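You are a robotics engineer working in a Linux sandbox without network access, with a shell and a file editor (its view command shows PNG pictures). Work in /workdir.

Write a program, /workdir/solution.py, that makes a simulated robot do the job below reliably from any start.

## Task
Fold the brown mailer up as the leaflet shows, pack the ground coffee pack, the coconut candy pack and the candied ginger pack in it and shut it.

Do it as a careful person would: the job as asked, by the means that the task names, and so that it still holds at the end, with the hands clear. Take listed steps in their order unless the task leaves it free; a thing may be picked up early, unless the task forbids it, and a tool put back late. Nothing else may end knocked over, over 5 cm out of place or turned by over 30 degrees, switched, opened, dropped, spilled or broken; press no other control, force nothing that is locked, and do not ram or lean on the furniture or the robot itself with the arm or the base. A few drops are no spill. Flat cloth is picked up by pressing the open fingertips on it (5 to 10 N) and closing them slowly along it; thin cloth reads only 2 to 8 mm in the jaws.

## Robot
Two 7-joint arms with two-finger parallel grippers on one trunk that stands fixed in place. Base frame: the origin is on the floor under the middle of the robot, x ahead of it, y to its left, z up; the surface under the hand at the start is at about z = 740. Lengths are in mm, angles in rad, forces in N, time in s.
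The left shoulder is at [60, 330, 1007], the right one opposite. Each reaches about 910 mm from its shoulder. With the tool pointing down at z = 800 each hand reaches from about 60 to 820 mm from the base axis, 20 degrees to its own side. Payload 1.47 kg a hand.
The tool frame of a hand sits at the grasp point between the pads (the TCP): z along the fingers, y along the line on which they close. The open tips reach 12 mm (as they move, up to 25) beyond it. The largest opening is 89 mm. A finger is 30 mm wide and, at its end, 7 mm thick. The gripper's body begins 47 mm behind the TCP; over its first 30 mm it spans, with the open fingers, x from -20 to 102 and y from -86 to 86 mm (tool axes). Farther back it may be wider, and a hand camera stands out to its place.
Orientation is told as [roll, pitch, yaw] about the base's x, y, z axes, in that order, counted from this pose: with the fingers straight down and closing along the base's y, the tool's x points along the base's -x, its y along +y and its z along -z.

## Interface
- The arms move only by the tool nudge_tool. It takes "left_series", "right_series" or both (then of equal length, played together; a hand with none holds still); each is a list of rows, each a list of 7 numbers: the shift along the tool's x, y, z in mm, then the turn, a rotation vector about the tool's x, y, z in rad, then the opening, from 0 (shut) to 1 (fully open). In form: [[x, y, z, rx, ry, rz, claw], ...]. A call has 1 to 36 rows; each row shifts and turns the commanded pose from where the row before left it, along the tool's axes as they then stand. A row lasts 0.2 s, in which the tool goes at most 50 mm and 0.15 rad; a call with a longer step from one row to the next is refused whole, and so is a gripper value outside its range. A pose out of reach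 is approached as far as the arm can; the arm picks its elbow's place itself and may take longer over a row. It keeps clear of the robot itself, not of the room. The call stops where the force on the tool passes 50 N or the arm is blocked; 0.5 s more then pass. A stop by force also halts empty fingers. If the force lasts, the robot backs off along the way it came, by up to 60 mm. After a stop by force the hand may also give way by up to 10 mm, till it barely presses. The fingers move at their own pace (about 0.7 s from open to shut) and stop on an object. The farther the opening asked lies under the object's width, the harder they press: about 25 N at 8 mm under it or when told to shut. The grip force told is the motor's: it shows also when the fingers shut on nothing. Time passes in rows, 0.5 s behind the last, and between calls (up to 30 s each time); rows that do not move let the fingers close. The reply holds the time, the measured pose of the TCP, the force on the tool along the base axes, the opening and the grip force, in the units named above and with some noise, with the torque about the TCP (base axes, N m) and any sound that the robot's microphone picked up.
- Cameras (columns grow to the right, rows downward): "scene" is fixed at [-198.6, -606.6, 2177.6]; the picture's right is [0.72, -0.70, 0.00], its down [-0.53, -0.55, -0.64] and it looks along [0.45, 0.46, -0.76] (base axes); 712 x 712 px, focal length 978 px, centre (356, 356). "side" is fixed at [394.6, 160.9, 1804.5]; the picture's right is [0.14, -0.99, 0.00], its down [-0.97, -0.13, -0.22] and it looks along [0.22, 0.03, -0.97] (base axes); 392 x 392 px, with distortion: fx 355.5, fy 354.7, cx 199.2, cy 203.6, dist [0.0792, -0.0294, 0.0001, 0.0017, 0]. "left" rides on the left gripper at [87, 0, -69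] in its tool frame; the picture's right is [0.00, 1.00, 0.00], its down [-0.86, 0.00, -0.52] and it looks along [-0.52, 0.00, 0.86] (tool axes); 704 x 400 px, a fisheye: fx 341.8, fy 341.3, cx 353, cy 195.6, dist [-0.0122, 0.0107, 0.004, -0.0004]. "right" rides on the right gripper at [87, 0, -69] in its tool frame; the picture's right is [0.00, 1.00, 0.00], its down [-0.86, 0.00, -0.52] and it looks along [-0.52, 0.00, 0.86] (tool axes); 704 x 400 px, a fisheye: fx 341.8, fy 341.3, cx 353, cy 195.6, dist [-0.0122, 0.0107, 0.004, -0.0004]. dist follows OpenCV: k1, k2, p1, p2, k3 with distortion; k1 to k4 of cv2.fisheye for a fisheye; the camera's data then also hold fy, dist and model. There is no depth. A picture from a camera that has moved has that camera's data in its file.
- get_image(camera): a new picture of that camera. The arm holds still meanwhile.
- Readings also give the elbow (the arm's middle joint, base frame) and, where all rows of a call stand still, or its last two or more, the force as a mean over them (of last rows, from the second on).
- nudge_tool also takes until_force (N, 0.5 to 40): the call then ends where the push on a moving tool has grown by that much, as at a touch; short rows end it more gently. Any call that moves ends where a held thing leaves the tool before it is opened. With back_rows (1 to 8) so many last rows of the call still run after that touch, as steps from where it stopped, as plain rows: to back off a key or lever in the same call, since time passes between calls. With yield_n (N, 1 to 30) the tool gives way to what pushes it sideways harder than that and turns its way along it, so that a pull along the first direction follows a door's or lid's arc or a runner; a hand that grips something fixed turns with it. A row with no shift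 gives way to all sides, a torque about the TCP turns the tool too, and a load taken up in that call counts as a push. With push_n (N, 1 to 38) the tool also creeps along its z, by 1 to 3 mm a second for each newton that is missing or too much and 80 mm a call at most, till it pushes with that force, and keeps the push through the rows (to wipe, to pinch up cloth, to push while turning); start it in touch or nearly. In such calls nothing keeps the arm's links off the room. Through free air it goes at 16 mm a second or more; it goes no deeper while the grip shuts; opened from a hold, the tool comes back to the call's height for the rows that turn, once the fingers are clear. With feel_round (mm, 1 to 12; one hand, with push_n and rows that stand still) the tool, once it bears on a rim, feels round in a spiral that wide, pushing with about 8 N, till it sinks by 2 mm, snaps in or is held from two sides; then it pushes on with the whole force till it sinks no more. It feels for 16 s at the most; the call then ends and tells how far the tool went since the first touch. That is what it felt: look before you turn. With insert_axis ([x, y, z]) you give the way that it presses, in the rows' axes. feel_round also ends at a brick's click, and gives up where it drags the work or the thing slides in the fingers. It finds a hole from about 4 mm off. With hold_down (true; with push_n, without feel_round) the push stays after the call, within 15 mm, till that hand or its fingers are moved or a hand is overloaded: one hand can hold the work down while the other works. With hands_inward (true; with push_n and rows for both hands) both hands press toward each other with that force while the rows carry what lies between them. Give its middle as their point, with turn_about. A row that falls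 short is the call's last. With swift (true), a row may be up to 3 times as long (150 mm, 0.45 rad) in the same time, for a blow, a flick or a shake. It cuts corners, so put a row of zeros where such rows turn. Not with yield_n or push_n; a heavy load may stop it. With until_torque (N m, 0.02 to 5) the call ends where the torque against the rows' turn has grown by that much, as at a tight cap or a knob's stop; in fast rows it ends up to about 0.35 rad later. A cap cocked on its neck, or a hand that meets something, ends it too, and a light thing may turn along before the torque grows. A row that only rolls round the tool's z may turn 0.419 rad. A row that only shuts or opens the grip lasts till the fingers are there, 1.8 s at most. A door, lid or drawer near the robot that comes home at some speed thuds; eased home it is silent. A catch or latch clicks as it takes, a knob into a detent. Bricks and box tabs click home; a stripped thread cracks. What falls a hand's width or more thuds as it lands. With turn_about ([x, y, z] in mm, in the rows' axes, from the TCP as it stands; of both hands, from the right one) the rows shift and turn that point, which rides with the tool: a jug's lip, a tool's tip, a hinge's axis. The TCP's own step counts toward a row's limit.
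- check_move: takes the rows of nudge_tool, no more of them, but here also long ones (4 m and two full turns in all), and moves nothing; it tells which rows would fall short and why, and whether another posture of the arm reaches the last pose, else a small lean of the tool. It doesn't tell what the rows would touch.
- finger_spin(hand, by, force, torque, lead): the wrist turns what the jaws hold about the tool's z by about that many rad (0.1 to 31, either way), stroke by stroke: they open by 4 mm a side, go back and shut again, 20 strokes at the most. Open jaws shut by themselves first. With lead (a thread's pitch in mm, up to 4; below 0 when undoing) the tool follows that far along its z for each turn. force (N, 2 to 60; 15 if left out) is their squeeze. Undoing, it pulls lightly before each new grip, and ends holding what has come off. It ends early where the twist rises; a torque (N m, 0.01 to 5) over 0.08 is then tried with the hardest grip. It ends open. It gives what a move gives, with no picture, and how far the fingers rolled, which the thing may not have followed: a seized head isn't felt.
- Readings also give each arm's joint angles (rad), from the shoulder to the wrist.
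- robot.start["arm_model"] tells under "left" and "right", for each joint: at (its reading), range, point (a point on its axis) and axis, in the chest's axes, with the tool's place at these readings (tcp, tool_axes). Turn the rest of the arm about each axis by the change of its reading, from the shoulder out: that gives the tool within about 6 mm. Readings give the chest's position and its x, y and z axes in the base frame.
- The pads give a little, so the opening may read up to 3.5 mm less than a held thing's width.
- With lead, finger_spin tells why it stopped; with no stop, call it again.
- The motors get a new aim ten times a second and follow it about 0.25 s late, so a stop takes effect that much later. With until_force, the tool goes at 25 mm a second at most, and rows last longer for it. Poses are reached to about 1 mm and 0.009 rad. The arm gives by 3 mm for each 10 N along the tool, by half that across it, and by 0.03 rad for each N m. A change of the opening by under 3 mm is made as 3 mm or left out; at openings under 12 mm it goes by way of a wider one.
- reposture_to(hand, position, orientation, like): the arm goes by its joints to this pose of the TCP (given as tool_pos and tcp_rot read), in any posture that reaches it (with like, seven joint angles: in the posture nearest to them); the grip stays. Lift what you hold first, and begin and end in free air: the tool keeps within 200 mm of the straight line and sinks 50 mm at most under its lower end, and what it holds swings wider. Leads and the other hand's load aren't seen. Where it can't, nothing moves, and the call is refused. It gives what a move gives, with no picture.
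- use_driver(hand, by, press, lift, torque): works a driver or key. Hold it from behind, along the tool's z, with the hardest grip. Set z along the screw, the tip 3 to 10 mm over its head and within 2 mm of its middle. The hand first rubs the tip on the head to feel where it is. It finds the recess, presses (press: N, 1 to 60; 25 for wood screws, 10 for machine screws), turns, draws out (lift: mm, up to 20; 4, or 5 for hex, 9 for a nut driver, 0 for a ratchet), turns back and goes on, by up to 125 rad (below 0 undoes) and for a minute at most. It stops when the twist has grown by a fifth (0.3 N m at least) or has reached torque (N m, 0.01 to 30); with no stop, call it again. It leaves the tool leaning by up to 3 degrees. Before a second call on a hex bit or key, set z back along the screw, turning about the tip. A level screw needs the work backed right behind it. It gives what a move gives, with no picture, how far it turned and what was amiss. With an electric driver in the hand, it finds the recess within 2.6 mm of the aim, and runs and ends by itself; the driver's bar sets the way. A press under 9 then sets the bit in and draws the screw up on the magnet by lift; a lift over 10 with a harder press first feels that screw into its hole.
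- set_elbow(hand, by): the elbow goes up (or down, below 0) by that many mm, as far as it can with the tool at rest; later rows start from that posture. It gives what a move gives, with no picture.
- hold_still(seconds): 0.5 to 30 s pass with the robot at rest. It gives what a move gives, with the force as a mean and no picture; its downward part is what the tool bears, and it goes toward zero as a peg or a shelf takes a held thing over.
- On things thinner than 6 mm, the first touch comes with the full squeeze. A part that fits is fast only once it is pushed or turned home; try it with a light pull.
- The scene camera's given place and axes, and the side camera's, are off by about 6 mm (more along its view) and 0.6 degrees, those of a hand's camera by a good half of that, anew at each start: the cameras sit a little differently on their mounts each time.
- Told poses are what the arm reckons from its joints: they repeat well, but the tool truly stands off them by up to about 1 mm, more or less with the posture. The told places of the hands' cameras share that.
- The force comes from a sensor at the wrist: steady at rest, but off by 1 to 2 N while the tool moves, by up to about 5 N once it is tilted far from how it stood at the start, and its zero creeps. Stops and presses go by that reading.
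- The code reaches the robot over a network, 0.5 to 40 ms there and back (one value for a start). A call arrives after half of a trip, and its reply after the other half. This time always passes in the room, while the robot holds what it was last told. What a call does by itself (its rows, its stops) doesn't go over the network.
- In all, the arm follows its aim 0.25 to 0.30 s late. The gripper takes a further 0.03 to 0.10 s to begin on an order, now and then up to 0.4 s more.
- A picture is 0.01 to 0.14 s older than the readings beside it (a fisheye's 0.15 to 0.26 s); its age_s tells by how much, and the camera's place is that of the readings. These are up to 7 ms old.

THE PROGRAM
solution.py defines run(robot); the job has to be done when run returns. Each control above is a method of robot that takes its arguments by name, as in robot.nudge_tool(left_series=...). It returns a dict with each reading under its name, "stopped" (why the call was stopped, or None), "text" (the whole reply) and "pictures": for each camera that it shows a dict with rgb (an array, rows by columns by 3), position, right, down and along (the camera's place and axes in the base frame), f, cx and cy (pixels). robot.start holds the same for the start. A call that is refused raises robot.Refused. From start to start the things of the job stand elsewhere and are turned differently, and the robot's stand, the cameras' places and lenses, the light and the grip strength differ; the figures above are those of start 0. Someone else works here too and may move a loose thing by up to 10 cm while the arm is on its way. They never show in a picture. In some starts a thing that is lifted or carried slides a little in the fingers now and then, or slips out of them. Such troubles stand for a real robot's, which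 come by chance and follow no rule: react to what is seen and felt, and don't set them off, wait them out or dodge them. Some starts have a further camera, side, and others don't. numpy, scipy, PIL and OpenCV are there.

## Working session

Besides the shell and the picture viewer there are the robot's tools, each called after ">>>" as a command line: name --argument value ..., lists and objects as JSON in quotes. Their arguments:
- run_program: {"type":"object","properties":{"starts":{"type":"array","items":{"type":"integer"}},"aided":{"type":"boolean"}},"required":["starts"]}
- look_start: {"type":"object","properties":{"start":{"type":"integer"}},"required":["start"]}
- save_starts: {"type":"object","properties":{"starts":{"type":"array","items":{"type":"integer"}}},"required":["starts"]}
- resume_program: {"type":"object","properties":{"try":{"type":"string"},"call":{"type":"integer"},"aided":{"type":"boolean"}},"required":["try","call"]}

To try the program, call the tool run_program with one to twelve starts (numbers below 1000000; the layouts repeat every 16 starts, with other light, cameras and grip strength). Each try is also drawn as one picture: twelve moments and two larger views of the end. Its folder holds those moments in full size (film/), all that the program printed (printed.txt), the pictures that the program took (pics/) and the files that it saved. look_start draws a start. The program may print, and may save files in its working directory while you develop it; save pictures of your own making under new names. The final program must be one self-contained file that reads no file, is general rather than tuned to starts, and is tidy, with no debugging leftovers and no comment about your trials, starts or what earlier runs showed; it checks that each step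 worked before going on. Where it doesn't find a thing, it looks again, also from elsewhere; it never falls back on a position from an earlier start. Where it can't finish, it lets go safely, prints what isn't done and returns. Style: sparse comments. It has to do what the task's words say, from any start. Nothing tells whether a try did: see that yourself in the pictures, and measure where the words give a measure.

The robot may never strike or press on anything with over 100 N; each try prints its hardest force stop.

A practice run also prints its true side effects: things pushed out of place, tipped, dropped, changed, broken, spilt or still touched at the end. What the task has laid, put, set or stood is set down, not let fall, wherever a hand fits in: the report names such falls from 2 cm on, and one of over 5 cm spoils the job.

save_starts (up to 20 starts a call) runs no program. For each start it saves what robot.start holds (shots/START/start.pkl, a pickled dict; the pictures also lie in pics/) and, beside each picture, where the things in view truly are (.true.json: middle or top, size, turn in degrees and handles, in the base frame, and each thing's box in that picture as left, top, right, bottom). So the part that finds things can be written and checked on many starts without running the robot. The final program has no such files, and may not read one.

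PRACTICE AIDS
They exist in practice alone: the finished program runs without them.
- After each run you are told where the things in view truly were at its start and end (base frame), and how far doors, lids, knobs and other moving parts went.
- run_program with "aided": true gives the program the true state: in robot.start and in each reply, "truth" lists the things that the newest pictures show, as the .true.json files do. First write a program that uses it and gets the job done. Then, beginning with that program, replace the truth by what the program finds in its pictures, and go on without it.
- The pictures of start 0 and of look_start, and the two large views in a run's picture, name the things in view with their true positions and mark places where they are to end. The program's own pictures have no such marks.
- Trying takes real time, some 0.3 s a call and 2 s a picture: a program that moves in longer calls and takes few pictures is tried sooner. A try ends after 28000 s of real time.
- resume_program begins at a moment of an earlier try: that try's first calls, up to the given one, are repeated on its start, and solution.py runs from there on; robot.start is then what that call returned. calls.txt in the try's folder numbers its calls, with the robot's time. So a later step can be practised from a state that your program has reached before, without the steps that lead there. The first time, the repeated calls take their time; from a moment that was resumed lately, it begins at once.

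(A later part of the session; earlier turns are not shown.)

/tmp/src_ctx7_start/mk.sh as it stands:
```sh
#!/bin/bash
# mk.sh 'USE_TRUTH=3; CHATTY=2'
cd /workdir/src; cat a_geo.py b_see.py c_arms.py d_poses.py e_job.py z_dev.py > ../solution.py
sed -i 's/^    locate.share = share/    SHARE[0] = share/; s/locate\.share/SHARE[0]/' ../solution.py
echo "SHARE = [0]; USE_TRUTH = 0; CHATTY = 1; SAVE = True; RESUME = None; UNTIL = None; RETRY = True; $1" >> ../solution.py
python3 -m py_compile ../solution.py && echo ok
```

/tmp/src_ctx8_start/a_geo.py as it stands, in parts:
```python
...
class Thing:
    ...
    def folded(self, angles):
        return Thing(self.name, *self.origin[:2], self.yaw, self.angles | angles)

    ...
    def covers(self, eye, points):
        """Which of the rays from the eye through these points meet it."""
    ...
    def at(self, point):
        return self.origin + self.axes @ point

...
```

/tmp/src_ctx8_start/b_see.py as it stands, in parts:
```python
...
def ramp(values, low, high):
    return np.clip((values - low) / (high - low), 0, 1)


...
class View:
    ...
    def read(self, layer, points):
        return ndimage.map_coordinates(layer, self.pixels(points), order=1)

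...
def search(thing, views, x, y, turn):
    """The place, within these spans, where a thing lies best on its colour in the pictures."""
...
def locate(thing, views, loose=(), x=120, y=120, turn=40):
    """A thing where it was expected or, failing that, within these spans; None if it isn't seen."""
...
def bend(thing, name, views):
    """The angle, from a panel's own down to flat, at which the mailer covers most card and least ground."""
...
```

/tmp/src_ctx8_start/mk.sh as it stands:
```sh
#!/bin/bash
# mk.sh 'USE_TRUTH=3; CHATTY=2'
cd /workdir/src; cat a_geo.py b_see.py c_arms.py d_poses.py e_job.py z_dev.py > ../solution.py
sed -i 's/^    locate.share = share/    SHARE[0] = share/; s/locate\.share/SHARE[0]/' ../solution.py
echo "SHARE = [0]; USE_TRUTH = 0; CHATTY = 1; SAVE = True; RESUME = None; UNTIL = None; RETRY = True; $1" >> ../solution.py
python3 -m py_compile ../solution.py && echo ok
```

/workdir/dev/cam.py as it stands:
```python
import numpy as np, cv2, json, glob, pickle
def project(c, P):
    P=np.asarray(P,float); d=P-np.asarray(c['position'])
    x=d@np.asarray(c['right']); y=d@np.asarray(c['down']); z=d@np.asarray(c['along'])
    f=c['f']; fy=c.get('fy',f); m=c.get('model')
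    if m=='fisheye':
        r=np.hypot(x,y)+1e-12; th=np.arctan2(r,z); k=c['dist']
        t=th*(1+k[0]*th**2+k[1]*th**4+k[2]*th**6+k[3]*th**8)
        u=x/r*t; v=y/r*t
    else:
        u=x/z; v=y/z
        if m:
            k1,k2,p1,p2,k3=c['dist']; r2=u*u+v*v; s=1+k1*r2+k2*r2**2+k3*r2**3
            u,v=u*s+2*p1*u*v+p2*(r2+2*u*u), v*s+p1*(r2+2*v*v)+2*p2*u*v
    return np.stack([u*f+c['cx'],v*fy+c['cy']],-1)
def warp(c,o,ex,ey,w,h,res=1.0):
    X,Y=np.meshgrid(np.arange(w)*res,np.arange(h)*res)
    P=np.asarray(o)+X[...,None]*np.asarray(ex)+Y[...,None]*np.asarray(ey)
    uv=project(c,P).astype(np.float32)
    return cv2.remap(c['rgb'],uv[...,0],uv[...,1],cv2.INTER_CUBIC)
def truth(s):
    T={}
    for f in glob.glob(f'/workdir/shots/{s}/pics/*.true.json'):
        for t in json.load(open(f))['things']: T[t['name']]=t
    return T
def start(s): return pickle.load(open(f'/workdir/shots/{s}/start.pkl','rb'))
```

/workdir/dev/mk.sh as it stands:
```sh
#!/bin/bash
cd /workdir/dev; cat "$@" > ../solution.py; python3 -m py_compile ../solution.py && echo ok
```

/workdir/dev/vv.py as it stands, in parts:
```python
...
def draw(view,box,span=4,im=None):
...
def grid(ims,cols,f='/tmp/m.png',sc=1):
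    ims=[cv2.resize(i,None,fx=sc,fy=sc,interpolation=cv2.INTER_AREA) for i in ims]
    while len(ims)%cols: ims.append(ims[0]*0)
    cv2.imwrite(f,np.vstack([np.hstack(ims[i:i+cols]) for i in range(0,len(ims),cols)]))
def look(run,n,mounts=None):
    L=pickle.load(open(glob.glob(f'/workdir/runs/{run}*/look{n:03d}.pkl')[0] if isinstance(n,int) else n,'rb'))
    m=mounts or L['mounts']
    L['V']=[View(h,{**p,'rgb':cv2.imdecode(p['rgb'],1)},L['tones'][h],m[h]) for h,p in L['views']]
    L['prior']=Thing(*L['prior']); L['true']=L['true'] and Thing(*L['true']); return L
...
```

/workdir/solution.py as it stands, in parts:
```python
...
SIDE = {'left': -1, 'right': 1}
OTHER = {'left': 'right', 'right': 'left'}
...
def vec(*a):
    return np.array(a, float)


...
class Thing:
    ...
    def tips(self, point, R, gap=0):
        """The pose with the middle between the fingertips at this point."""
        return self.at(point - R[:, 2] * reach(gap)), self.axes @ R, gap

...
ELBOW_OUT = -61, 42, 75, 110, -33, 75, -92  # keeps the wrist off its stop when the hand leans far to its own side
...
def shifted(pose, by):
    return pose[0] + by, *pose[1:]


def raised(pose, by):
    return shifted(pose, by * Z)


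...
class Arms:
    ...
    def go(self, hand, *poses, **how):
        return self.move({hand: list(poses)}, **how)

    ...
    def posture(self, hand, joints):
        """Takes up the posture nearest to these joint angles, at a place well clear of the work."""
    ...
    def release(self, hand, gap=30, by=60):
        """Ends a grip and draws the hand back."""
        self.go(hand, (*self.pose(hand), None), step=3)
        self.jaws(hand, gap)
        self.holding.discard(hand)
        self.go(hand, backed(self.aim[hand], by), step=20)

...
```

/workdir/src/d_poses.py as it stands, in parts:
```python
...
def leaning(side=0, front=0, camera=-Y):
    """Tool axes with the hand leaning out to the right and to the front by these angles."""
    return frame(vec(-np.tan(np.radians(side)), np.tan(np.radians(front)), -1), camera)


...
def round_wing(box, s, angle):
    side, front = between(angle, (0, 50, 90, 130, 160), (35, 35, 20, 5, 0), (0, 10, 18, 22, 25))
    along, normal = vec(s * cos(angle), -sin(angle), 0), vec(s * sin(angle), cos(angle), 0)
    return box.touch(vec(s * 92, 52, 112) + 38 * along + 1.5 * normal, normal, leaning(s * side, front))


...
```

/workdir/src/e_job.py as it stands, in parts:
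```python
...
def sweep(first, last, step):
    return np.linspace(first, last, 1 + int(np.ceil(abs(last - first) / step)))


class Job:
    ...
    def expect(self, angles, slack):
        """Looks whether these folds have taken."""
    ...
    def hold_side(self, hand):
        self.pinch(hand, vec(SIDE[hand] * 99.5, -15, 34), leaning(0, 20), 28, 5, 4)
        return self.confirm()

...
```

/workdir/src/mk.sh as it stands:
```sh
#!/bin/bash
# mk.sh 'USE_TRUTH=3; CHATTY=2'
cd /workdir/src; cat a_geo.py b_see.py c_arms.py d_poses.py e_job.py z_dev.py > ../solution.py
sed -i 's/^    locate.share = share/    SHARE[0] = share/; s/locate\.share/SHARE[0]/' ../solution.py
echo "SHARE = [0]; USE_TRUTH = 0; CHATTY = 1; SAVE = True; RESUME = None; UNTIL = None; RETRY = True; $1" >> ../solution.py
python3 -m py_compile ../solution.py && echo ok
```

```bash
cd /workdir; cat dev/sh.py dev/mv.py dev/vv.py; ls runs/056_start16 | head -50; python3 dev/sh.py 056_start16 "fold the left wing" "zzz" | cut -c1-260 | head -120
```

```text
import sys,re
f,a,b=sys.argv[1:4]; on=False
for l in open(f'/workdir/runs/{f}/log.txt'):
    if '=====' in l and on and re.search(b,l): break
    if '=====' in l and re.search(a,l): on=True
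    if not on or 'hardest press' in l and 'click' not in l: continue
    if len(sys.argv)>4 and not re.search(sys.argv[4],l): continue
    l=re.sub(r' (l|r)(f|b)e=(8[89]|9[01])\b','',l.rstrip()); l=re.sub(r'share (\S+) \[.*?\] \S+',r's\1',l)
    l=re.sub(r'(-?\d+)\.\d*',lambda m:str(round(float(m.group(0)))) if not l[m.start()-1]=='s' else m.group(0),l); l=re.sub(r'\s+',' ',l).replace('[ ','[').replace(' ]',']').replace('-0 ','0 ')
    print(l[:210])
import pickle,sys,numpy as np
np.set_printoptions(precision=1, suppress=True, linewidth=220)
def load(run):
    out=[]
    with open(f'/workdir/runs/{run}/moves.pkl','rb') as f:
        while True:
            try: out.append(pickle.load(f))
            except EOFError: break
    return out
if __name__=='__main__':
    run,hand,a,b=sys.argv[1],sys.argv[2],int(sys.argv[3]),int(sys.argv[4])
    for call,name,k,r,who,step in load(run):
        if a<=call<=b and (hand+'_series' in k or k.get('hand')==hand):
            print(call,name[:3],who[-1],len(k.get(hand+'_series',[])),np.array(r[hand+'_tool_pos']).round().astype(int),np.degrees(r[hand+'_tcp_rot']).round().astype(int),'J',np.degrees(r[hand+'_joint angles']).round().astype(int),'E',np.int32(r[hand+'_elbow']),(r['stopped'] or '')[:30], 'OUT' if 'out of reach' in r['text'] else '')
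import json, glob, time, sys, pickle
from cam import start, truth
for f in ('a_geo','b_see'): exec(open(f'/workdir/src/{f}.py').read())
np.set_printoptions(precision=2,suppress=True,linewidth=220)
NAMES={'coffee pack':'ground coffee pack','coconut pack':'coconut candy pack','ginger pack':'candied ginger pack','mailer':'brown mailer'}
def load(f):
    c=json.load(open(f[:-4]+'.json')); c={k:np.array(v) if isinstance(v,list) else v for k,v in c.items()}
    c['rgb']=cv2.imread(f)[...,::-1].copy(); return c
def draw(view,box,span=4,im=None):
    if im is None: im=view.picture['rgb'][...,::-1].copy()
    P,T=box.rims()
    out=np.cross(P-view.eye,T); out/=np.linalg.norm(out,axis=1)[:,None]
    sil=np.flatnonzero(box.covers(view.eye,P-.5*out)!=box.covers(view.eye,P+.5*out))
    idx,pl,_=view.outline(box,span); m=np.sum((P[idx]-view.eye)@view.axes*pl,1); good=set(idx[abs(m)<2.5])
    for i in sil:
        v,u=view.pixels(P[i]); 
        if abs(u)<2000 and abs(v)<2000: cv2.circle(im,(int(u*16),int(v*16)),20,(0,255,0) if i in good else (255,0,255),-1,cv2.LINE_AA,4)
    return im
def grid(ims,cols,f='/tmp/m.png',sc=1):
    ims=[cv2.resize(i,None,fx=sc,fy=sc,interpolation=cv2.INTER_AREA) for i in ims]
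    while len(ims)%cols: ims.append(ims[0]*0)
    cv2.imwrite(f,np.vstack([np.hstack(ims[i:i+cols]) for i in range(0,len(ims),cols)]))
def look(run,n,mounts=None):
    L=pickle.load(open(glob.glob(f'/workdir/runs/{run}*/look{n:03d}.pkl')[0] if isinstance(n,int) else n,'rb'))
    m=mounts or L['mounts']
    L['V']=[View(h,{**p,'rgb':cv2.imdecode(p['rgb'],1)},L['tones'][h],m[h]) for h,p in L['views']]
    L['prior']=Thing(*L['prior']); L['true']=L['true'] and Thing(*L['true']); return L
def err(a,b): return np.r_[a.origin[:2]-b.origin[:2],wrap(a.yaw-b.yaw)]
calls.txt
film
film.png
log.txt
look001.pkl
look002.pkl
look003.pkl
look004.pkl
look005.pkl
look006.pkl
look007.pkl
look008.pkl
look009.pkl
look010.pkl
look011.pkl
look012.pkl
look013.pkl
look014.pkl
look015.pkl
look016.pkl
look017.pkl
look018.pkl
look019.pkl
look020.pkl
look021.pkl
look022.pkl
look023.pkl
look024.pkl
look025.pkl
look026.pkl
look027.pkl
look028.pkl
look029.pkl
look030.pkl
look031.pkl
look032.pkl
look033.pkl
look034.pkl
look035.pkl
look036.pkl
look037.pkl
look038.pkl
look039.pkl
look040.pkl
look041.pkl
look042.pkl
look043.pkl
look044.pkl
look045.pkl
look046.pkl
[477] ===== fold the left wing t=849 edge 429 clicks 2
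[479] pinch:954 t=853 r:[100 -15 34] F[0 0 0] w28
[485] look41 mailer x1 s0.90 f=90 b=90 lo=90 lt=90 li=90 ro=90 rt=90 ri=90 ERR [0 -1] 0 TRUE f=90 b=89 li=86 ro=90 rt=94 ri=86 tilt 0
[486] reposture left [-83 28 96 108 -29 77 -99] t 863
[490] fold_wing:1122 t=877 l:[-53 39 111] F[0 -1 -1] w0 r:[99 -12 34] F[0 -1 4] w10
[491] fold_wing:1123 t=881 l:[-161 -21 150] F[-1 0 -1] w0 r:[99 -12 34] F[0 0 3] w10
[496] reposture left [-6 1 5 109 0 70 -121] t 891
[500] look42 mailer x2 s0.77 f=90 b=90 lw=94 lo=84 lt=90 li=90 ro=89 rt=90 ri=90 ERR [-1 -4] -1 TRUE f=90 b=89 lw=95 lo=90 lt=93 li=86 ro=90 rt=93 ri=86 tilt 0
[500] bend left wing 96 want 96 true 95 age 0
[500] ===== fold the right wing t=893 edge 429 clicks 2
[502] pinch:954 t=898 l:[-100 -15 34] F[-1 0 -1] w28
[510] look43 mailer x1 s0.86 f=90 b=89 lw=98 lo=90 lt=90 li=90 ro=90 rt=90 ri=90 ERR [-1 0] 0 TRUE f=90 b=89 lw=95 lo=90 lt=93 li=88 ri=86 tilt 0
[511] reposture right [-83 28 95 108 -28 77 -99] t 910
[515] fold_wing:1122 t=924 l:[-101 -13 33] F[-1 0 4] w10 r:[53 40 111] F[0 -1 0] w0
[516] fold_wing:1123 t=928 l:[-101 -13 33] F[-1 0 3] w10 r:[160 -20 150] F[0 0 0] w0
[521] reposture right [-10 1 8 109 0 70 -121] t 938
[525] look44 mailer x2 s0.79 f=90 b=89 lw=96 lo=88 lt=90 li=90 rw=79 ro=86 rt=90 ri=90 ERR [0 1] 0 TRUE f=90 b=89 lw=95 lo=90 lt=92 li=87 rw=79 ro=90 rt=93 ri=86 tilt 0
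[525] bend right wing 83 want 96 true 79 age 0
[525] ===== crease the tuck flap t=941 edge 429 clicks 2
[527] pinch:954 t=945 l:[-100 -15 33] F[0 0 -1] w28
[538] look45 mailer x1 s0.88 f=90 b=89 lw=97 lo=89 lt=90 li=90 rw=98 ro=89 rt=90 ri=90 ERR [0 1] 0 TRUE f=90 b=89 lw=95 lo=90 lt=92 li=88 rw=79 ri=86 tilt 0
[539] reposture right [-83 28 96 108 -29 77 -99] t 960
[542] crease_tuck:1132 t=966 l:[-99 -16 32] F[-1 -1 4] w10 r:[0 52 180] F[0 0 -1] w40
[545] crease_tuck:1134 t=979 l:[-99 -14 32] F[1 3 3] w10 r:[-1 62 150] F[-1 -2 5] w3
[546] crease_tuck:1135 t=981 l:[-99 -15 32] F[0 1 3] w10 r:[0 28 165] F[-2 0 4] w3
[548] crease_tuck:1137 t=984 l:[-99 -15 32] F[0 0 4] w10 r:[0 -17 183] F[0 0 0] w30
[554] reposture right [-11 1 10 109 0 70 -121] t 999
[558] look46 mailer x2 s0.88 f=90 b=90 t=63 lw=96 lo=88 lt=90 li=90 rw=80 ro=87 rt=90 ri=90 ERR [1 1] 0 TRUE f=90 b=90 t=64 lw=95 lo=90 lt=91 li=88 rw=79 ro=90 rt=93 ri=86 tilt 0
[558] bend tuck 64 want 64 true 64 age 0
[561] truth [492 -8] -92 f=90 b=90 t=64 lw=95 lo=90 lt=91 li=88 rw=79 ro=90 rt=93 ri=86 [('cof', -56, 5, 13, 1), ('coc', 55, 7, 13, 0), ('gin', 0, 3, 13, 0)]
[561] ===== shut the lid t=1002 edge 429 clicks 2
[562] reposture left [-82 28 96 108 -29 77 -99] t 1008
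[565] press:542 t=1013 l:[-96 -9 67] F[-1 1 -1] w0
[573] look47 mailer x1 s1.00 f=90 b=90 t=63 lw=97 lo=89 lt=90 li=90 rw=98 ro=89 rt=90 ri=90 ERR [1 1] 0 TRUE f=90 b=90 t=64 lw=95 lo=90 lt=91 li=88 rw=79 tilt 0
[574] reposture right [-83 28 96 108 -29 77 -99] t 1025
[578] tuck_in:1154 t=1038 l:[-96 -12 60] F[-1 0 17] w0 r:[20 -44 115] F[2 5 9] w77
[579] tuck_in:1155 t=1040 l:[-95 -12 60] F[-1 -1 17] w0 r:[21 -28 116] F[7 3 11] w61
[580] tuck_in:1157 t=1041 l:[-95 -12 60] F[-1 -1 16] w0 r:[22 -21 112] F[11 0 21] w56
[581] tuck_in:1157 t=1042 l:[-96 -12 60] F[-1 -1 17] w0 r:[22 -15 104] F[9 2 15] w54
[582] tuck_in:1157 t=1044 l:[-96 -12 60] F[-1 -1 17] w0 r:[22 -11 97] F[6 4 9] w52
[583] tuck_in:1157 t=1046 l:[-96 -12 60] F[-1 -1 17] w0 r:[22 -8 94] F[6 4 10] w49
[584] tuck_in:1157 t=1047 l:[-96 -12 60] F[-1 -1 17] w0 r:[20 -13 83] F[4 2 10] w49
[585] tuck_in:1157 t=1049 l:[-96 -12 60] F[-1 -1 17] w0 r:[19 -13 78] F[3 5 14] w53
[586] tuck_in:1158 t=1050 l:[-95 -14 60] F[-3 -4 18] w0 r:[19 -21 81] F[3 15 16] w57
[590] stop: stopped in row 10 (right hand): the force on the tool passed its limit at 53 N (the readin
[590] TROUBLE stopped in row 10 (right hand): the force on the tool passed its limit at 53 N (the readings are from after the stop); the commanded pose is now the measured one ['shut:1169', 'go:502', 'moved:130
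[593] truth [449 -4] -99 f=90 b=90 l=10 t=111 lw=95 lo=90 lt=93 li=86 rw=79 ro=90 rt=95 ri=85 [('cof', -56, 6, 15, -1), ('coc', 55, 8, 15, -1), ('gin', 0, 4, 15, -1)]
[600] stop: stopped in row 3 (right hand): the held thing left the tool; the commanded pose is now the
[605] reposture left [-10 1 8 109 0 70 -121] t 1080
[607] reposture right [-6 1 5 109 0 70 -121] t 1085
[611] look48 mailer x2 s0.88 f=90 b=94 t=57 lw=101 lo=87 lt=90 li=90 rw=90 ro=89 rt=90 ri=90 ERR [-2 -1] 0 TRUE t=56 lw=95 lo=90 lt=93 li=86 rw=79 ro=90 rt=95 ri=85 tilt 0
[612] reposture left [-82 28 95 108 -29 77 -100] t 1092
[615] press:542 t=1098 l:[-97 -10 64] F[0 0 0] w0
[622] look49 mailer x1 s0.89 f=90 b=93 l=4 t=57 lw=100 lo=88 lt=90 li=90 rw=96 ro=91 rt=90 ri=90 ERR [1 0] 0 TRUE f=90 b=90 l=9 t=56 lw=95 lo=90 lt=95 li=84 rw=79 tilt 0
[623] reposture right [-83 28 96 108 -29 77 -99] t 1109
[627] tuck_in:1154 t=1122 l:[-94 -15 60] F[1 -1 18] w0 r:[20 -43 114] F[2 6 12] w78
[628] tuck_in:1155 t=1124 l:[-94 -14 59] F[3 2 16] w0 r:[20 -29 115] F[2 6 9] w62
[629] tuck_in:1157 t=1125 l:[-94 -14 59] F[3 2 16] w0 r:[20 -23 110] F[8 0 19] w56
[630] tuck_in:1157 t=1127 l:[-94 -14 59] F[2 1 17] w0 r:[20 -17 100] F[6 3 12] w52
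[631] tuck_in:1157 t=1128 l:[-94 -14 59] F[2 1 17] w0 r:[20 -14 95] F[3 3 10] w50
[632] tuck_in:1157 t=1130 l:[-94 -14 59] F[2 1 17] w0 r:[20 -12 90] F[1 2 7] w48
[633] tuck_in:1157 t=1131 l:[-94 -14 59] F[2 1 17] w0 r:[19 -11 84] F[4 6 13] w51
[634] tuck_in:1157 t=1133 l:[-94 -14 59] F[2 0 17] w0 r:[18 -13 78] F[4 8 17] w53
[635] tuck_in:1158 t=1136 l:[-95 -16 59] F[-1 -3 17] w0 r:[18 -21 81] F[6 14 20] w57
[639] stop: stopped in row 9 (right hand): the force on the tool passed its limit at 55 N (the reading
[639] TROUBLE stopped in row 9 (right hand): the force on the tool passed its limit at 55 N (the readings are from after the stop); the commanded pose is now the measured one ['shut:1169', 'go:502', 'moved:1309
[642] truth [405 10] -109 f=90 b=91 l=12 t=133 lw=95 lo=90 lt=95 li=84 rw=79 ro=90 rt=95 ri=84 [('cof', -56, 10, 14, -1), ('coc', 56, 5, 14, -1), ('gin', 0, 6, 14, 0)]
[643] stop: stopped in row 1 (right hand): the held thing left the tool; the commanded pose is now the
[651] note: ['heard: thud, thud, thud']
[654] reposture left [-12 1 11 109 0 70 -121] t 1167
[656] reposture right [-4 1 3 109 0 70 -121] t 1172
[660] look50 mailer x2 share 0 NONE TRUE tilt 102 USED TRUTH
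[661] reposture left [-83 28 95 108 -29 77 -99] t 1181
[663] note: ["left hand out of reach, approached as far as the arm can: row 9 (row 9: the arm would meet the robot's body; short by 27 mm and 0 rad)"]
[663] TROUBLE left hand out of reach, approached as far as the arm can: row 9 (row 9: the arm would meet the robot's body; short by 27 mm and 0 rad) ['shut:1165', 'tuck_in:1147', 'go:502', 'moved:1309']
[666] truth [247 -60] -31 f=90 b=90 l=8 t=77 lw=95 lo=90 lt=95 li=84 rw=79 ro=90 rt=95 ri=84 [('cof', -22, 100, -685, 1), ('coc', 76, 86, -698, -42), ('gin', 38, 112, -703, -43)]
```

```bash
cd /workdir; grep -h "bend .* wing" runs/05[0-6]_start*/log.txt | awk '{print $3, $9}' | sort | tr '\n' ';'; echo; for d in runs/056_start*; do echo -n "$d: "; grep -h "bend .* wing" $d/log.txt | awk '{printf "%s %s; ", $3, $9}'; grep -h "fold_wing:1122" $d/log.txt | sed 's/.*t=[0-9]* //' | tr -s ' ' | tr '\n' '|' | cut -c1-230; echo; done
```

```text
left 102.3;left 102.4;left 81.9;left 83.0;left 86.2;left 86.6;left 86.6;left 87.6;left 88.7;left 88.7;left 89.6;left 93.9;left 93.9;left 95.2;left 97.8;left 97.8;left 98.5;left 98.5;left 98.9;left 99.1;right 77.9;right 78.7;right 82.8;right 83.5;right 87.0;right 87.0;right 88.7;right 88.7;right 90.0;right 90.0;right 92.7;right 92.7;right 98.5;right 98.7;right 99.0;right 99.0;right 99.1;right 99.1;right 99.1;
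runs/056_start16: left 95.2; right 78.7; l:[-53.4 39. 111.3] F[-0.1 -1. -1.3] w0.0 r:[ 98.8 -12.4 33.6] F[ 0.3 -1.4 4.2] w9.6|l:[-101. -13.1 33.1] F[-0.6 -0. 3.8] w9.6 r:[ 53.2 39.5 111. ] F[-0.5 -0.6 -0.2] w0.0|

runs/056_start17: left 98.9; right 77.9; l:[-53. 38.8 111.5] F[ 0.3 -0.6 -0.1] w0.0 r:[100.2 -15.2 33.2] F[-0. -0.8 4.1] w9.6|l:[-100.5 -13.7 33.5] F[-0.6 -0.1 3.7] w9.6 r:[ 51.8 37.6 111.9] F[-1.1 -1.1 0.4] w0.0|

runs/056_start18: left 81.9; left 102.4; right 99.1; left 102.3; right 99.0; l:[-52.7 37.8 112.1] F[-0.1 -0.5 1.6] w0.0 r:[ 98.5 -15.1 32.9] F[ 1.7 -0.5 4.9] w9.5|l:[-51.8 39.5 112.6] F[ 0. -0.6 1.4] w0.0 r:[ 97.9 -15. 33.4] F[ 0.4 -0.6 3.8] w9.5|l:[-99.7 -14.2 33.8] F[-0.2 0.5 5. ] w9.5 r:[ 52.4 39.5 112.

runs/056_start19: left 83.0; right 87.0; left 89.6; right 88.7; l:[-52. 38.3 112. ] F[-0.1 -0.3 0.5] w0.0 r:[100.4 -14. 33.6] F[ 1.1 -1. 4.7] w9.5|l:[-100.4 -14.9 33. ] F[-0.6 1. 2.5] w9.5 r:[ 52.7 39.1 112.7] F[ 0.5 -1.9 0.7] w0.0|

runs/056_start20: left 97.8; right 92.7; left 97.8; right 92.7; l:[-52.4 39.1 110.9] F[ 0. -0.7 0. ] w0.0 r:[100.4 -14.3 32.3] F[1.2 0.5 5. ] w9.5|l:[-98.2 -14.9 33.5] F[-0.8 0.1 4.8] w9.5 r:[ 51.7 39.1 112.9] F[-0.3 -0.4 0.7] w0.0|

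runs/056_start21: left 86.6; right 83.5; l:[-53.8 39. 111.4] F[-0.8 -1.1 0.2] w0.0 r:[ 99.4 -13.9 33.6] F[ 0.1 -0.4 4.8] w9.7|l:[-100. -14.8 32.9] F[-1.4 0. 4.6] w9.7 r:[ 52.6 39.1 110.7] F[-0.2 -1.2 -0.1] w0.0|

runs/056_start24: 
runs/056_start26: left 86.6; right 87.0; l:[-52.9 38.8 111.2] F[-0.5 -0.6 -0.4] w0.0 r:[ 98.7 -14.5 33.4] F[-0.2 -0.8 4.6] w9.7|l:[-97.6 -15.2 33.1] F[-0.9 -0.1 4.2] w9.7 r:[ 52.6 39.7 110.9] F[-1. -1.9 -0.4] w0.0|

runs/056_start27: 
runs/056_start28: left 93.9; right 90.0; left 93.9; right 90.0; l:[-53.2 39.1 111.1] F[ 0.2 -1.1 1.2] w0.0 r:[ 99.2 -14.3 33.1] F[ 0.6 -0.9 5.1] w9.5|l:[-101.9 -14.5 33.4] F[-0.8 1.2 3. ] w9.5 r:[ 52.8 39.5 112.2] F[-0.3 -1.4 0.5] w0.0|

runs/056_start30: left 99.1; right 99.1; l:[-51.8 39.8 111.2] F[ 0.8 -1.1 -0.2] w0.0 r:[ 99.3 -14.9 32.8] F[ 2. -1.4 5.2] w9.7|l:[-99.9 -14.8 32.9] F[0.2 0.4 3.5] w9.7 r:[ 51.5 40.6 113.3] F[-0.1 -1.8 0.4] w0.0|

runs/056_start31: left 98.5; right 99.1; left 98.5; right 99.0; l:[-53.4 40.2 110.4] F[ 0.7 -2.1 -0.2] w0.0 r:[100.6 -15.1 31.9] F[ 0.6 -1.6 4. ] w9.6|l:[-100. -14.7 33. ] F[0.1 0.8 2.1] w9.6 r:[ 53.1 40.1 112.3] F[ 0.8 -2.8 -1.1] w0.0|
```

```bash
cd /workdir; src/mk.sh "USE_TRUTH=8; CHATTY=2; RETRY=False; RESUME='/workdir/runs/056_start16/state0500.pkl'"
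cat >> solution.py <<'EOF'


def fold_wing(self, hand):
    a, s = self.arms, SIDE[hand]
    box = self.hold_side(OTHER[hand])
    aside = shifted(round_wing(box, s, -20), 40 * s * box.axes[:, 0])
    a.posture(hand, ELBOW_OUT)
    a.go(hand, raised(aside, 40), aside)
    a.go(hand, *(round_wing(box, s, t) for t in sweep(-20, 185, 10)), step=8, wait=3)
    for t0, t1 in ((185, 165), (165, 145), (145, 125), (125, 105), (105, 90), (90, 75)):
        a.go(hand, *(round_wing(box, s, t) for t in sweep(t0, t1, 10)), step=12)
    a.go(hand, box.tips(vec(s * 160, -20, 150), leaning(s * 20, 10)), step=12)
    a.release(OTHER[hand], 28)
    self.expect({hand + ' wing': 96}, 25)


Job.fold_wing = fold_wing
EOF
```

```text
ok
```

>>> resume_program --try "056_start16" --call 500 --aided true

```text
start 16: the program ran to its end; ended at 1042 s after 111 calls; force stops 0; side effects: sh box lid is still touched; sh box left side is still touched; sh box left roll is still touched; picture: runs/059_start16/film.png
truly, at the start (base frame, mm): brown mailer middle [550.0, 61.0, 741.0], turned -67.0 degrees; ground coffee pack middle [597.0, 452.0, 751.0], turned 20.0 degrees; brown mailer inside top [553.0, 63.0, 743.0], turned -67.0 degrees; coconut candy pack middle [620.0, -225.0, 751.0], turned -167.0 degrees; candied ginger pack middle [812.0, -37.0, 751.0], turned 159.0 degrees; brown mailer left front ear middle [431.0, 143.0, 741.0], turned to -0.0 degrees (shut 90.0, open 0.0); brown mailer left inner wall middle [476.0, 235.0, 741.0], turned to 0.0 degrees (shut 90.0, open 0.0); brown mailer left wall top middle [487.0, 208.0, 741.0], turned to -0.0 degrees (shut 90.0, open 0.0); brown mailer left outer wall middle [499.0, 181.0, 741.0], turned to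 -0.0 degrees (shut 90.0, open 0.0); brown mailer right front ear middle [527.0, -81.0, 741.0], turned to -0.0 degrees (shut 90.0, open 0.0); brown mailer left back ear middle [572.0, 203.0, 741.0], turned to 0.0 degrees (shut 90.0, open 0.0); brown mailer front wall middle [478.0, 31.0, 741.0], turned to 0.0 degrees (shut 90.0, open 0.0); brown mailer right outer wall middle [601.0, -59.0, 741.0], turned to -0.0 degrees (shut 90.0, open 0.0); brown mailer right wall top middle [612.0, -86.0, 741.0], turned to 0.0 degrees (shut 90.0, open 0.0); brown mailer right inner wall middle [624.0, -113.0, 741.0], turned to 0.0 degrees (shut 90.0, open 0.0); brown mailer back wall middle [622.0, 92.0, 741.0], turned to -0.0 degrees (shut 90.0, open 0.0)
truly, at the end (base frame, mm): brown mailer middle [483.0, -14.0, 742.0], turned -96.0 degrees; ground coffee pack middle [493.0, 40.0, 754.0], turned -96.0 degrees; brown mailer inside top [487.0, -15.0, 743.0], turned -96.0 degrees; coconut candy pack middle [484.0, -70.0, 754.0], turned -96.0 degrees; candied ginger pack middle [487.0, -14.0, 754.0], turned 84.0 degrees; brown mailer tuck flap middle [459.0, -12.0, 878.0], turned to 63.3 degrees (shut 90.0, open 0.0); brown mailer left wall top middle [493.0, 85.0, 794.0], turned to 91.4 degrees (shut 90.0, open 0.0); brown mailer left lid wing middle [500.0, 75.0, 828.0], turned to 95.2 degrees (shut 90.0, open 0.0); brown mailer left outer wall middle [494.0, 89.0, 768.0], turned to 89.8 degrees (shut 90.0, open 0.0); brown mailer left inner wall middle [493.0, 81.0, 769.0], turned to 87.8 degrees (shut 90.0, open 0.0); brown mailer left front ear middle [464.0, 88.0, 767.0], turned to 89.5 degrees (shut 90.0, open 0.0); brown mailer left back ear middle [522.0, 82.0, 766.0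], turned to 89.5 degrees (shut 90.0, open 0.0); brown mailer lid middle [507.0, -17.0, 837.0], turned to 29.4 degrees (shut 90.0, open 0.0); brown mailer right lid wing middle [481.0, -110.0, 828.0], turned to 79.1 degrees (shut 90.0, open 0.0); brown mailer front wall middle [432.0, -9.0, 768.0], turned to 89.7 degrees (shut 90.0, open 0.0); brown mailer right wall top middle [473.0, -114.0, 794.0], turned to 95.9 degrees (shut 90.0, open 0.0)
truly, parts that move: brown mailer left front ear turns from 90 (shut) to 0 (open) degrees: -0 at the start, -11.8 to 160.7 on the way, 89.5 at the end; brown mailer left inner wall turns from 90 (shut) to 0 (open) degrees: 0 at the start, 0 to 111.2 on the way, 87.8 at the end; brown mailer left wall top turns from 90 (shut) to 0 (open) degrees: -0 at the start, -0.2 to 98.6 on the way, 91.4 at the end; brown mailer left outer wall turns from 90 (shut) to 0 (open) degrees: -0 at the start, -0.1 to 90.5 on the way, 89.8 at the end; brown mailer right front ear turns from 90 (shut) to 0 (open) degrees: -0 at the start, -11.8 to 160.7 on the way, 89.4 at the end; brown mailer left back ear turns from 90 (shut) to 0 (open) degrees: 0 at the start, -10.1 to 154.7 on the way, 89.5 at the end; brown mailer front wall turns from 90 (shut) to 0 (open) degrees: 0 at the start, 0 to 140.3 on the way, 89.7 at the end; brown mailer right outer wall turns from 90 (shut) to 0 (open) degrees: -0 at the start, -0 to 90.5 on the way, 89.5 at the end
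```

```bash
cd /workdir; python3 dev/sh.py 059_start16 "fold the right wing" "zzz" | cut -c1-230 | grep -v reposture | head -70; cat runs/059_start16/printed.txt | tail -5
```

```text
[502] ===== fold the right wing t=893 edge 429 clicks 0
[504] pinch:954 t=897 l:[-100 -15 33] F[0 0 -1] w28
[510] look1 mailer x1 s0.83 f=90 b=89 lw=96 lo=89 lt=90 li=90 ro=90 rt=90 ri=90 ERR [-1 0] 0 TRUE f=90 b=89 lw=95 lo=90 lt=93 li=88 ri=86 tilt 0
[517] fold_wing:1423 t=921 l:[-101 -14 33] F[-1 -1 3] w10 r:[53 40 111] F[0 -1 0] w0 | [494, -8, 742] -91 0 f=90 l=-4 lw=95 lo=90 lt=93 li=87 rw=172 rt=93
[520] fold_wing:1425 t=922 l:[-101 -14 33] F[-1 0 3] w10 r:[59 27 113] F[0 0 -1] w0 | [494, -8, 742] -91 0 f=90 l=-4 lw=95 lo=90 lt=93 li=87 rw=154 rt=93
[523] fold_wing:1425 t=924 l:[-101 -14 33] F[-1 0 3] w10 r:[71 17 112] F[1 0 0] w0 | [494, -8, 742] -91 0 f=90 lw=95 lo=90 lt=93 li=87 rw=135 rt=93
[526] fold_wing:1425 t=925 l:[-101 -14 33] F[-1 -1 3] w10 r:[82 13 112] F[0 -1 0] w0 | [494, -8, 742] -91 0 lw=95 lo=90 lt=93 li=87 rw=117 ro=90 rt=93 ri=86
[529] fold_wing:1425 t=926 l:[-101 -14 33] F[-1 0 3] w10 r:[91 13 112] F[0 -1 1] w0 | [494, -8, 742] -91 0 f=90 lw=95 lo=90 lt=93 li=87 rw=102 ro=90 rt=93 ri=86
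[532] fold_wing:1425 t=928 l:[-101 -14 33] F[-1 0 3] w10 r:[100 13 112] F[0 -1 0] w0 | [494, -8, 742] -91 0 f=90 lw=95 lo=90 lt=93 li=87 rw=89 ro=90 rt=93 ri=86
[535] fold_wing:1425 t=929 l:[-101 -14 33] F[-1 -1 3] w10 r:[112 19 112] F[0 0 -1] w0 | [494, -8, 742] -91 0 f=90 lw=95 lo=90 lt=93 li=87 rw=79 ro=90 rt=93 ri=86
[538] fold_wing:1426 t=931 l:[-101 -14 33] F[-1 -1 3] w10 r:[161 -20 151] F[0 0 0] w0 | [493, -8, 742] -91 0 f=90 b=89 lw=95 lo=90 lt=93 li=87 rw=79 rt=93
[547] look2 mailer x2 s0.81 f=90 b=89 lw=97 lo=88 lt=90 li=90 rw=80 ro=87 rt=90 ri=90 ERR [0 0] 0 TRUE f=90 b=89 lw=95 lo=90 lt=92 li=87 rw=79 ro=90 rt=93 ri=86 tilt 0
[547] bend right wing 83 want 96 true 79 age 0
[547] ===== crease the tuck flap t=945 edge 429 clicks 0
[549] pinch:954 t=949 l:[-100 -15 34] F[0 0 -1] w28
[556] look3 mailer x1 s0.86 f=90 b=89 lw=97 lo=89 lt=90 li=90 rw=98 ro=89 rt=90 ri=90 ERR [0 1] 0 TRUE f=90 b=89 lw=95 lo=90 lt=92 li=88 rw=79 tilt 0
[560] crease_tuck:1147 t=967 l:[-99 -14 33] F[-1 -2 4] w10 r:[0 52 180] F[0 0 -1] w40
[565] crease_tuck:1149 t=980 l:[-98 -12 33] F[1 3 3] w10 r:[-1 62 150] F[-3 -3 4] w3 | [494, -9, 742] -91 0 f=90 b=85 l=-13 t=108 lw=95 lo=90 lt=92 li=88 rw=79
[568] crease_tuck:1150 t=983 l:[-98 -13 33] F[0 2 4] w10 r:[0 28 164] F[-3 0 3] w3 | [494, -9, 742] -91 0 f=90 b=89 t=67 lw=95 lo=90 lt=92 li=88 rw=79
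[572] crease_tuck:1152 t=986 l:[-98 -14 33] F[0 0 3] w10 r:[-1 -16 183] F[-1 0 0] w30 | [493, -8, 742] -91 0 f=90 b=90 t=63 lw=95 lo=90 lt=92 li=88 rw=79
[582] look4 mailer x2 s0.87 f=90 b=90 t=63 lw=97 lo=89 lt=90 li=90 rw=79 ro=86 rt=90 ri=90 ERR [1 1] 0 TRUE f=90 b=90 t=63 lw=95 lo=90 lt=91 li=88 rw=79 ro=90 rt=93 ri=86 tilt 0
[582] bend tuck 64 want 64 true 63 age 0
[585] truth [492 -8] -91 f=90 b=90 t=63 lw=95 lo=90 lt=91 li=88 rw=79 ro=90 rt=93 ri=86 [('cof', -55, 5, 14, 0), ('coc', 55, 7, 14, -1), ('gin', 0, 4, 14, 0)]
[585] ===== shut the lid t=1004 edge 429 clicks 0
[587] hold_rim:993 t=1014 l:[-110 8 42] F[-1 0 -1] w0
[590] hold_rim:994 t=1015 l:[-101 9 43] F[-1 0 -1] w0 | [492, -13, 741] -92 0 f=90 b=90 t=63 lw=95 lo=90 lt=91 li=88 rw=79
[593] hold_rim:997 t=1017 l:[-96 -10 72] F[0 1 -1] w0 | [492, -13, 741] -92 0 f=90 b=90 t=63 lw=95 lo=90 lt=91 li=88 rw=79
[594] press:542 t=1018 l:[-96 -10 66] F[-1 0 -1] w0
[601] look5 mailer x1 s0.99 f=90 b=91 t=62 lw=97 lo=89 lt=90 li=90 rw=98 ro=89 rt=90 ri=90 ERR [1 1] 0 TRUE f=90 b=90 t=63 lw=95 lo=90 lt=91 li=88 rw=79 tilt 0
[608] work:1169 t=1041 l:[-95 -12 60] F[-1 -1 18] w0 r:[20 -40 119] F[4 9 15] w78 | [483, -14, 742] -96 0 f=90 l=29 t=63 lw=95 lo=90 lt=91 li=88 rw=79 rt=96
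[608] TROUBLE the lid jams ['shut:1190', 'tuck_in:1174', 'work:1171']
[611] truth [483 -14] -96 f=90 b=90 l=29 t=63 lw=95 lo=90 lt=91 li=88 rw=79 ro=90 rt=96 ri=86 [('cof', -55, 4, 14, 0), ('coc', 55, 6, 14, 0), ('gin', 0, 3, 14, 0)]
```

```bash
cd /workdir/dev; grep -n "bend tuck\|look4[5-9]" ../runs/056_start17/log.txt | cut -c1-200; cat > t1.py <<'EOF'
from vv import *
L=look('056_start17',47); box=L['true']; ims=[]
print(L['step'])
for v in L['V']:
    ims.append(draw(v,box))
    s=(v.colour['mailer']-v.ground+1)*127
    ims.append(cv2.cvtColor(np.clip(s,0,255).astype(np.uint8),cv2.COLOR_GRAY2BGR))
grid(ims,2,sc=0.9)
EOF
python3 t1.py
```

```text
186:[519] look45 mailer x2 share 0.86 [494.9   2.6] -89.1 f=90 b=89 lfe=90 lbe=90 lw=98 lo=87 lt=90 li=90 rfe=90 rbe=90 rw=79 ro=87 rt=90 ri=90 ERR [0.7 1.2] 0.3 TRUE f=90 b=89 lfe=89 lbe=89 lw=99 lo=
190:[526] look46 mailer x1 share 0.85 [494.2   3.3] -88.7 f=90 b=89 lfe=90 lbe=90 lw=99 lo=89 lt=90 li=90 rfe=90 rbe=90 rw=97 ro=89 rt=90 ri=90 ERR [-0.2  2. ] 0.4 TRUE f=90 b=89 lfe=89 lbe=89 lw=99 l
197:[546] look47 mailer x2 share 0.78 [494.1   2.1] -88.5 f=90 b=91 t=63 lfe=90 lbe=90 lw=96 lo=85 lt=90 li=90 rfe=90 rbe=90 rw=80 ro=88 rt=90 ri=90 ERR [0.1 0.1] 0.4 TRUE f=90 b=90 t=62 lfe=89 lbe=89
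198:[546]   bend tuck 43 want 64 true 62.3 age 0
201:[561] look48 mailer x2 share 0.86 [494.3   2.6] -88.6 f=90 b=91 t=62 lfe=90 lbe=90 lw=98 lo=87 lt=90 li=90 rfe=90 rbe=90 rw=80 ro=88 rt=90 ri=90 ERR [0.3 0.6] 0.4 TRUE t=62 lfe=89 lw=99 lo=90 lt=9
203:[574] look49 mailer x1 share 0.80 [493.9   3.1] -88.5 f=90 b=91 t=61 lfe=90 lbe=90 lw=100 lo=89 lt=90 li=90 rfe=90 rbe=90 rw=97 ro=89 rt=90 ri=90 ERR [0.2 2.1] 0.5 TRUE f=90 b=90 t=62 lfe=89 lbe=8
211:[594]   bend tuck 38 want 64 true 82.7 age 0
224:[640]   bend tuck 30 want 64 true 87.3 age 0
crease the tuck flap
```

View /tmp/m.png

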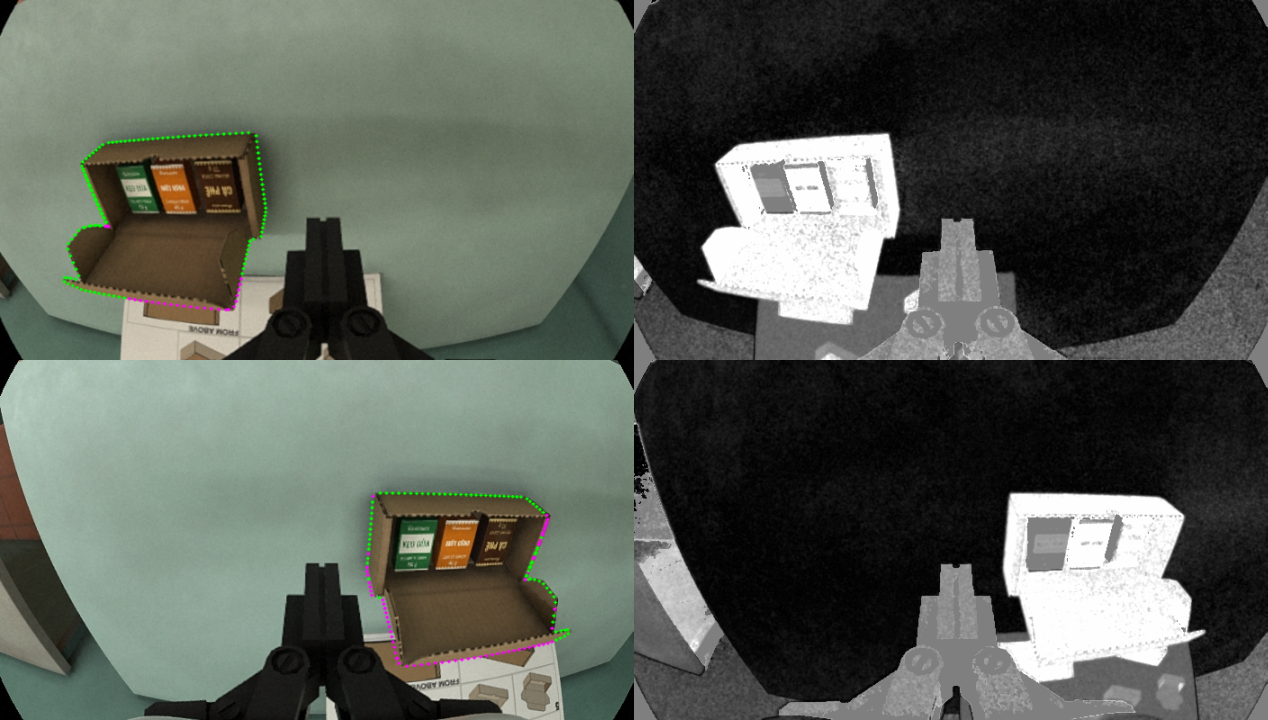

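```bash
cd /workdir/dev; cat > t2.py <<'EOF'
from vv import *
import re,os
def bend2(thing, name, views, k=3, g=2.5, bias=0.7):
    angles = np.linspace(thing.angles[name], 0, 16)
    rays = thing.at(55 * Y) + np.mgrid[-300:301:5, -350:351:5, :1].reshape(3, -1).T
    scores = bias * angles
    for view in views:
        shown = view.read(view.colour['mailer'] - k*ramp(view.ground,0.1,1/g), rays)
        scores += [shown @ thing.folded({name: angle}).covers(view.eye, rays) for angle in angles]
    return angles[scores.argmax()]
res={}
for d in sorted(glob.glob('/workdir/runs/056_start*')):
    n=None; prev2=None; L=None
    for l in open(d+'/log.txt'):
        m=re.search(r'look(\d+) mailer x(\d)',l)
        if m:
            if n and two: prev2=n
            n=int(m.group(1)); two=m.group(2)=='2'; L=None
        m=re.search(r'bend (.*?) (\d+) want (\d+) true (\S+) age (\d+)',l)
        if m and m.group(1) in ('tuck','left wing','right wing','back','front','left outer','left front ear','right back ear') and m.group(4)!='None':
            name=m.group(1)
            if L is None:
                L=look(os.path.basename(d),n); box=locate(L['prior'],L['V'],L['loose'])
                P=look(os.path.basename(d),prev2); pbox=locate(P['prior'],P['V'],P['loose'])
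            if not box or not pbox: continue
            b=box.folded(L['prior'].angles); pb=pbox.folded({name:L['prior'].angles[name]})
            res.setdefault(name,[]).append((int(float(m.group(4))),int(m.group(2)),int(bend2(b,name,L['V'])),int(box.angles[name]),'|',int(P['true'].angles[name]),int(bend(pb,name,P['V'])),int(bend2(pb,name,P['V']))))
for k,v in res.items(): print(k,'; '.join(' '.join(map(str,x)) for x in v))
EOF
time python3 t2.py
```

```text
back 54 55 55 56 | 0 0 0; 140 80 80 82 | 53 53 53; 73 74 74 74 | 140 74 74; 72 74 74 74 | 73 74 74; 55 55 55 56 | 0 0 0; 141 80 80 83 | 53 53 53; 73 74 74 75 | 141 74 74; 73 74 74 74 | 73 74 74; 53 55 51 54 | 0 0 0; 140 80 80 82 | 51 53 48; 72 74 74 73 | 140 74 74; 72 74 74 73 | 72 74 74; 53 55 51 54 | 0 0 0; 140 80 80 82 | 52 53 48; 71 74 69 71 | 140 74 74; 72 74 69 72 | 71 74 69; 53 55 51 54 | 0 0 0; 81 80 80 82 | 52 53 48; 71 74 69 73 | 81 74 74; 71 74 69 72 | 71 74 74; 53 55 51 55 | 0 0 0; 139 80 80 81 | 52 53 48; 72 74 74 74 | 139 74 74; 71 74 69 72 | 72 74 74; 55 55 51 54 | 0 0 0; 139 80 80 81 | 53 53 53; 72 74 74 73 | 139 74 74; 72 74 74 73 | 72 74 74; 53 55 51 55 | 0 0 0; 139 80 80 81 | 52 53 53; 71 74 74 73 | 139 74 74; 72 74 74 73 | 71 74 74; 54 55 55 56 | 0 0 0; 53 55 51 53 | 0 0 0; 140 80 80 82 | 51 53 48; 72 74 74 72 | 140 74 74; 72 74 74 73 | 72 74 69; 53 55 51 55 | 0 0 0; 140 80 80 82 | 52 53 48; 71 74 69 72 | 140 74 74; 71 74 69 73 | 71 74 69; 54 55 51 54 | 0 0 0; 140 80 80 82 | 52 53 53; 73 74 74 73 | 140 74 74; 72 74 74 73 | 73 74 74
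front 82 82 82 83 | 1 0 0; 80 82 82 80 | 1 0 5; 81 82 82 80 | 1 0 0; 81 82 82 82 | 1 0 5; 82 82 82 82 | 1 0 0; 80 82 82 80 | 1 0 0; 81 82 82 81 | 1 0 0; 81 82 82 81 | 1 0 5; 81 82 82 81 | 1 0 0; 82 82 82 81 | 1 0 0; 80 82 82 82 | 1 0 0
left front ear 89 88 88 88 | 0 88 88; 88 88 88 88 | -1 88 88; 87 88 88 88 | -1 88 88; 88 88 88 88 | -1 88 88; 87 88 88 88 | 0 88 88; 87 88 88 88 | -1 88 88; 88 88 88 88 | 0 88 88; 88 88 88 88 | 0 88 88; 90 88 88 88 | 0 88 88; 88 88 88 88 | 0 88 88; 88 88 88 88 | 0 88 88
right back ear 86 86 86 84 | -1 0 86; 86 86 86 85 | -1 0 0; 85 80 86 80 | -1 5 0; 85 86 86 86 | -1 0 0; 89 86 86 87 | -1 0 0; 86 86 86 87 | -1 5 0; 86 86 86 86 | -1 5 0; 87 86 86 87 | -1 5 5; 86 86 86 85 | -1 0 0; 86 86 86 83 | -1 0 5; 86 86 86 84 | -1 0 0
left outer 89 90 90 88 | 0 0 0; 89 90 90 88 | 0 0 0; 89 90 90 87 | 0 0 0; 89 84 90 86 | 0 0 0; 89 90 90 87 | 0 0 0; 89 90 90 88 | 0 0 0; 89 90 90 89 | 0 0 0; 89 90 90 87 | 0 0 0; 89 90 90 90 | 0 0 0; 89 90 90 88 | 0 0 0
left wing 95 96 96 94 | 0 0 0; 98 96 96 98 | 0 0 0; 81 77 89 78 | 0 0 0; 102 96 96 100 | 81 76 83; 102 96 96 96 | 102 96 96; 83 90 89 85 | 0 0 0; 89 96 96 96 | 83 83 89; 97 96 96 98 | 0 0 0; 97 96 96 96 | 97 96 96; 86 90 96 87 | 0 0 0; 86 83 89 87 | 0 0 0; 93 96 96 94 | 0 0 0; 93 96 96 96 | 93 96 96; 99 96 96 94 | 0 0 0; 98 96 96 98 | 0 0 0; 98 96 96 96 | 98 96 96
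right wing 78 83 83 79 | 1 0 0; 77 83 89 78 | 1 0 0; 99 96 96 99 | 1 0 0; 99 96 96 96 | 99 96 96; 87 90 89 86 | 1 0 0; 88 96 96 96 | 87 89 89; 92 90 96 91 | 1 0 0; 92 96 96 96 | 92 89 96; 83 83 89 80 | 1 0 0; 87 90 96 90 | 1 0 0; 90 96 96 91 | 1 0 0; 90 96 96 96 | 90 89 89; 99 96 96 97 | 1 0 0; 99 96 96 99 | 1 0 0; 99 96 96 96 | 99 96 96
tuck 63 64 59 62 | 0 34 38; 62 43 64 62 | 0 25 34; 82 38 64 79 | 62 38 59; 87 30 64 80 | 82 29 64; 62 64 59 62 | 0 29 29; 88 90 90 90 | 62 66 60; 63 64 59 63 | 0 29 29; 92 90 90 90 | 63 66 60; 62 64 64 61 | 0 34 34; 88 90 90 90 | 62 60 60; 62 64 59 62 | 0 29 34; 63 64 64 62 | 0 29 34; 62 60 59 62 | 0 25 34; 88 90 90 90 | 62 66 60; 62 64 64 62 | 0 34 38; 63 64 64 62 | 0 34 38; 90 90 90 90 | 63 66 60
real	2m56.862s
user	2m45.076s
sys	0m1.115s
```

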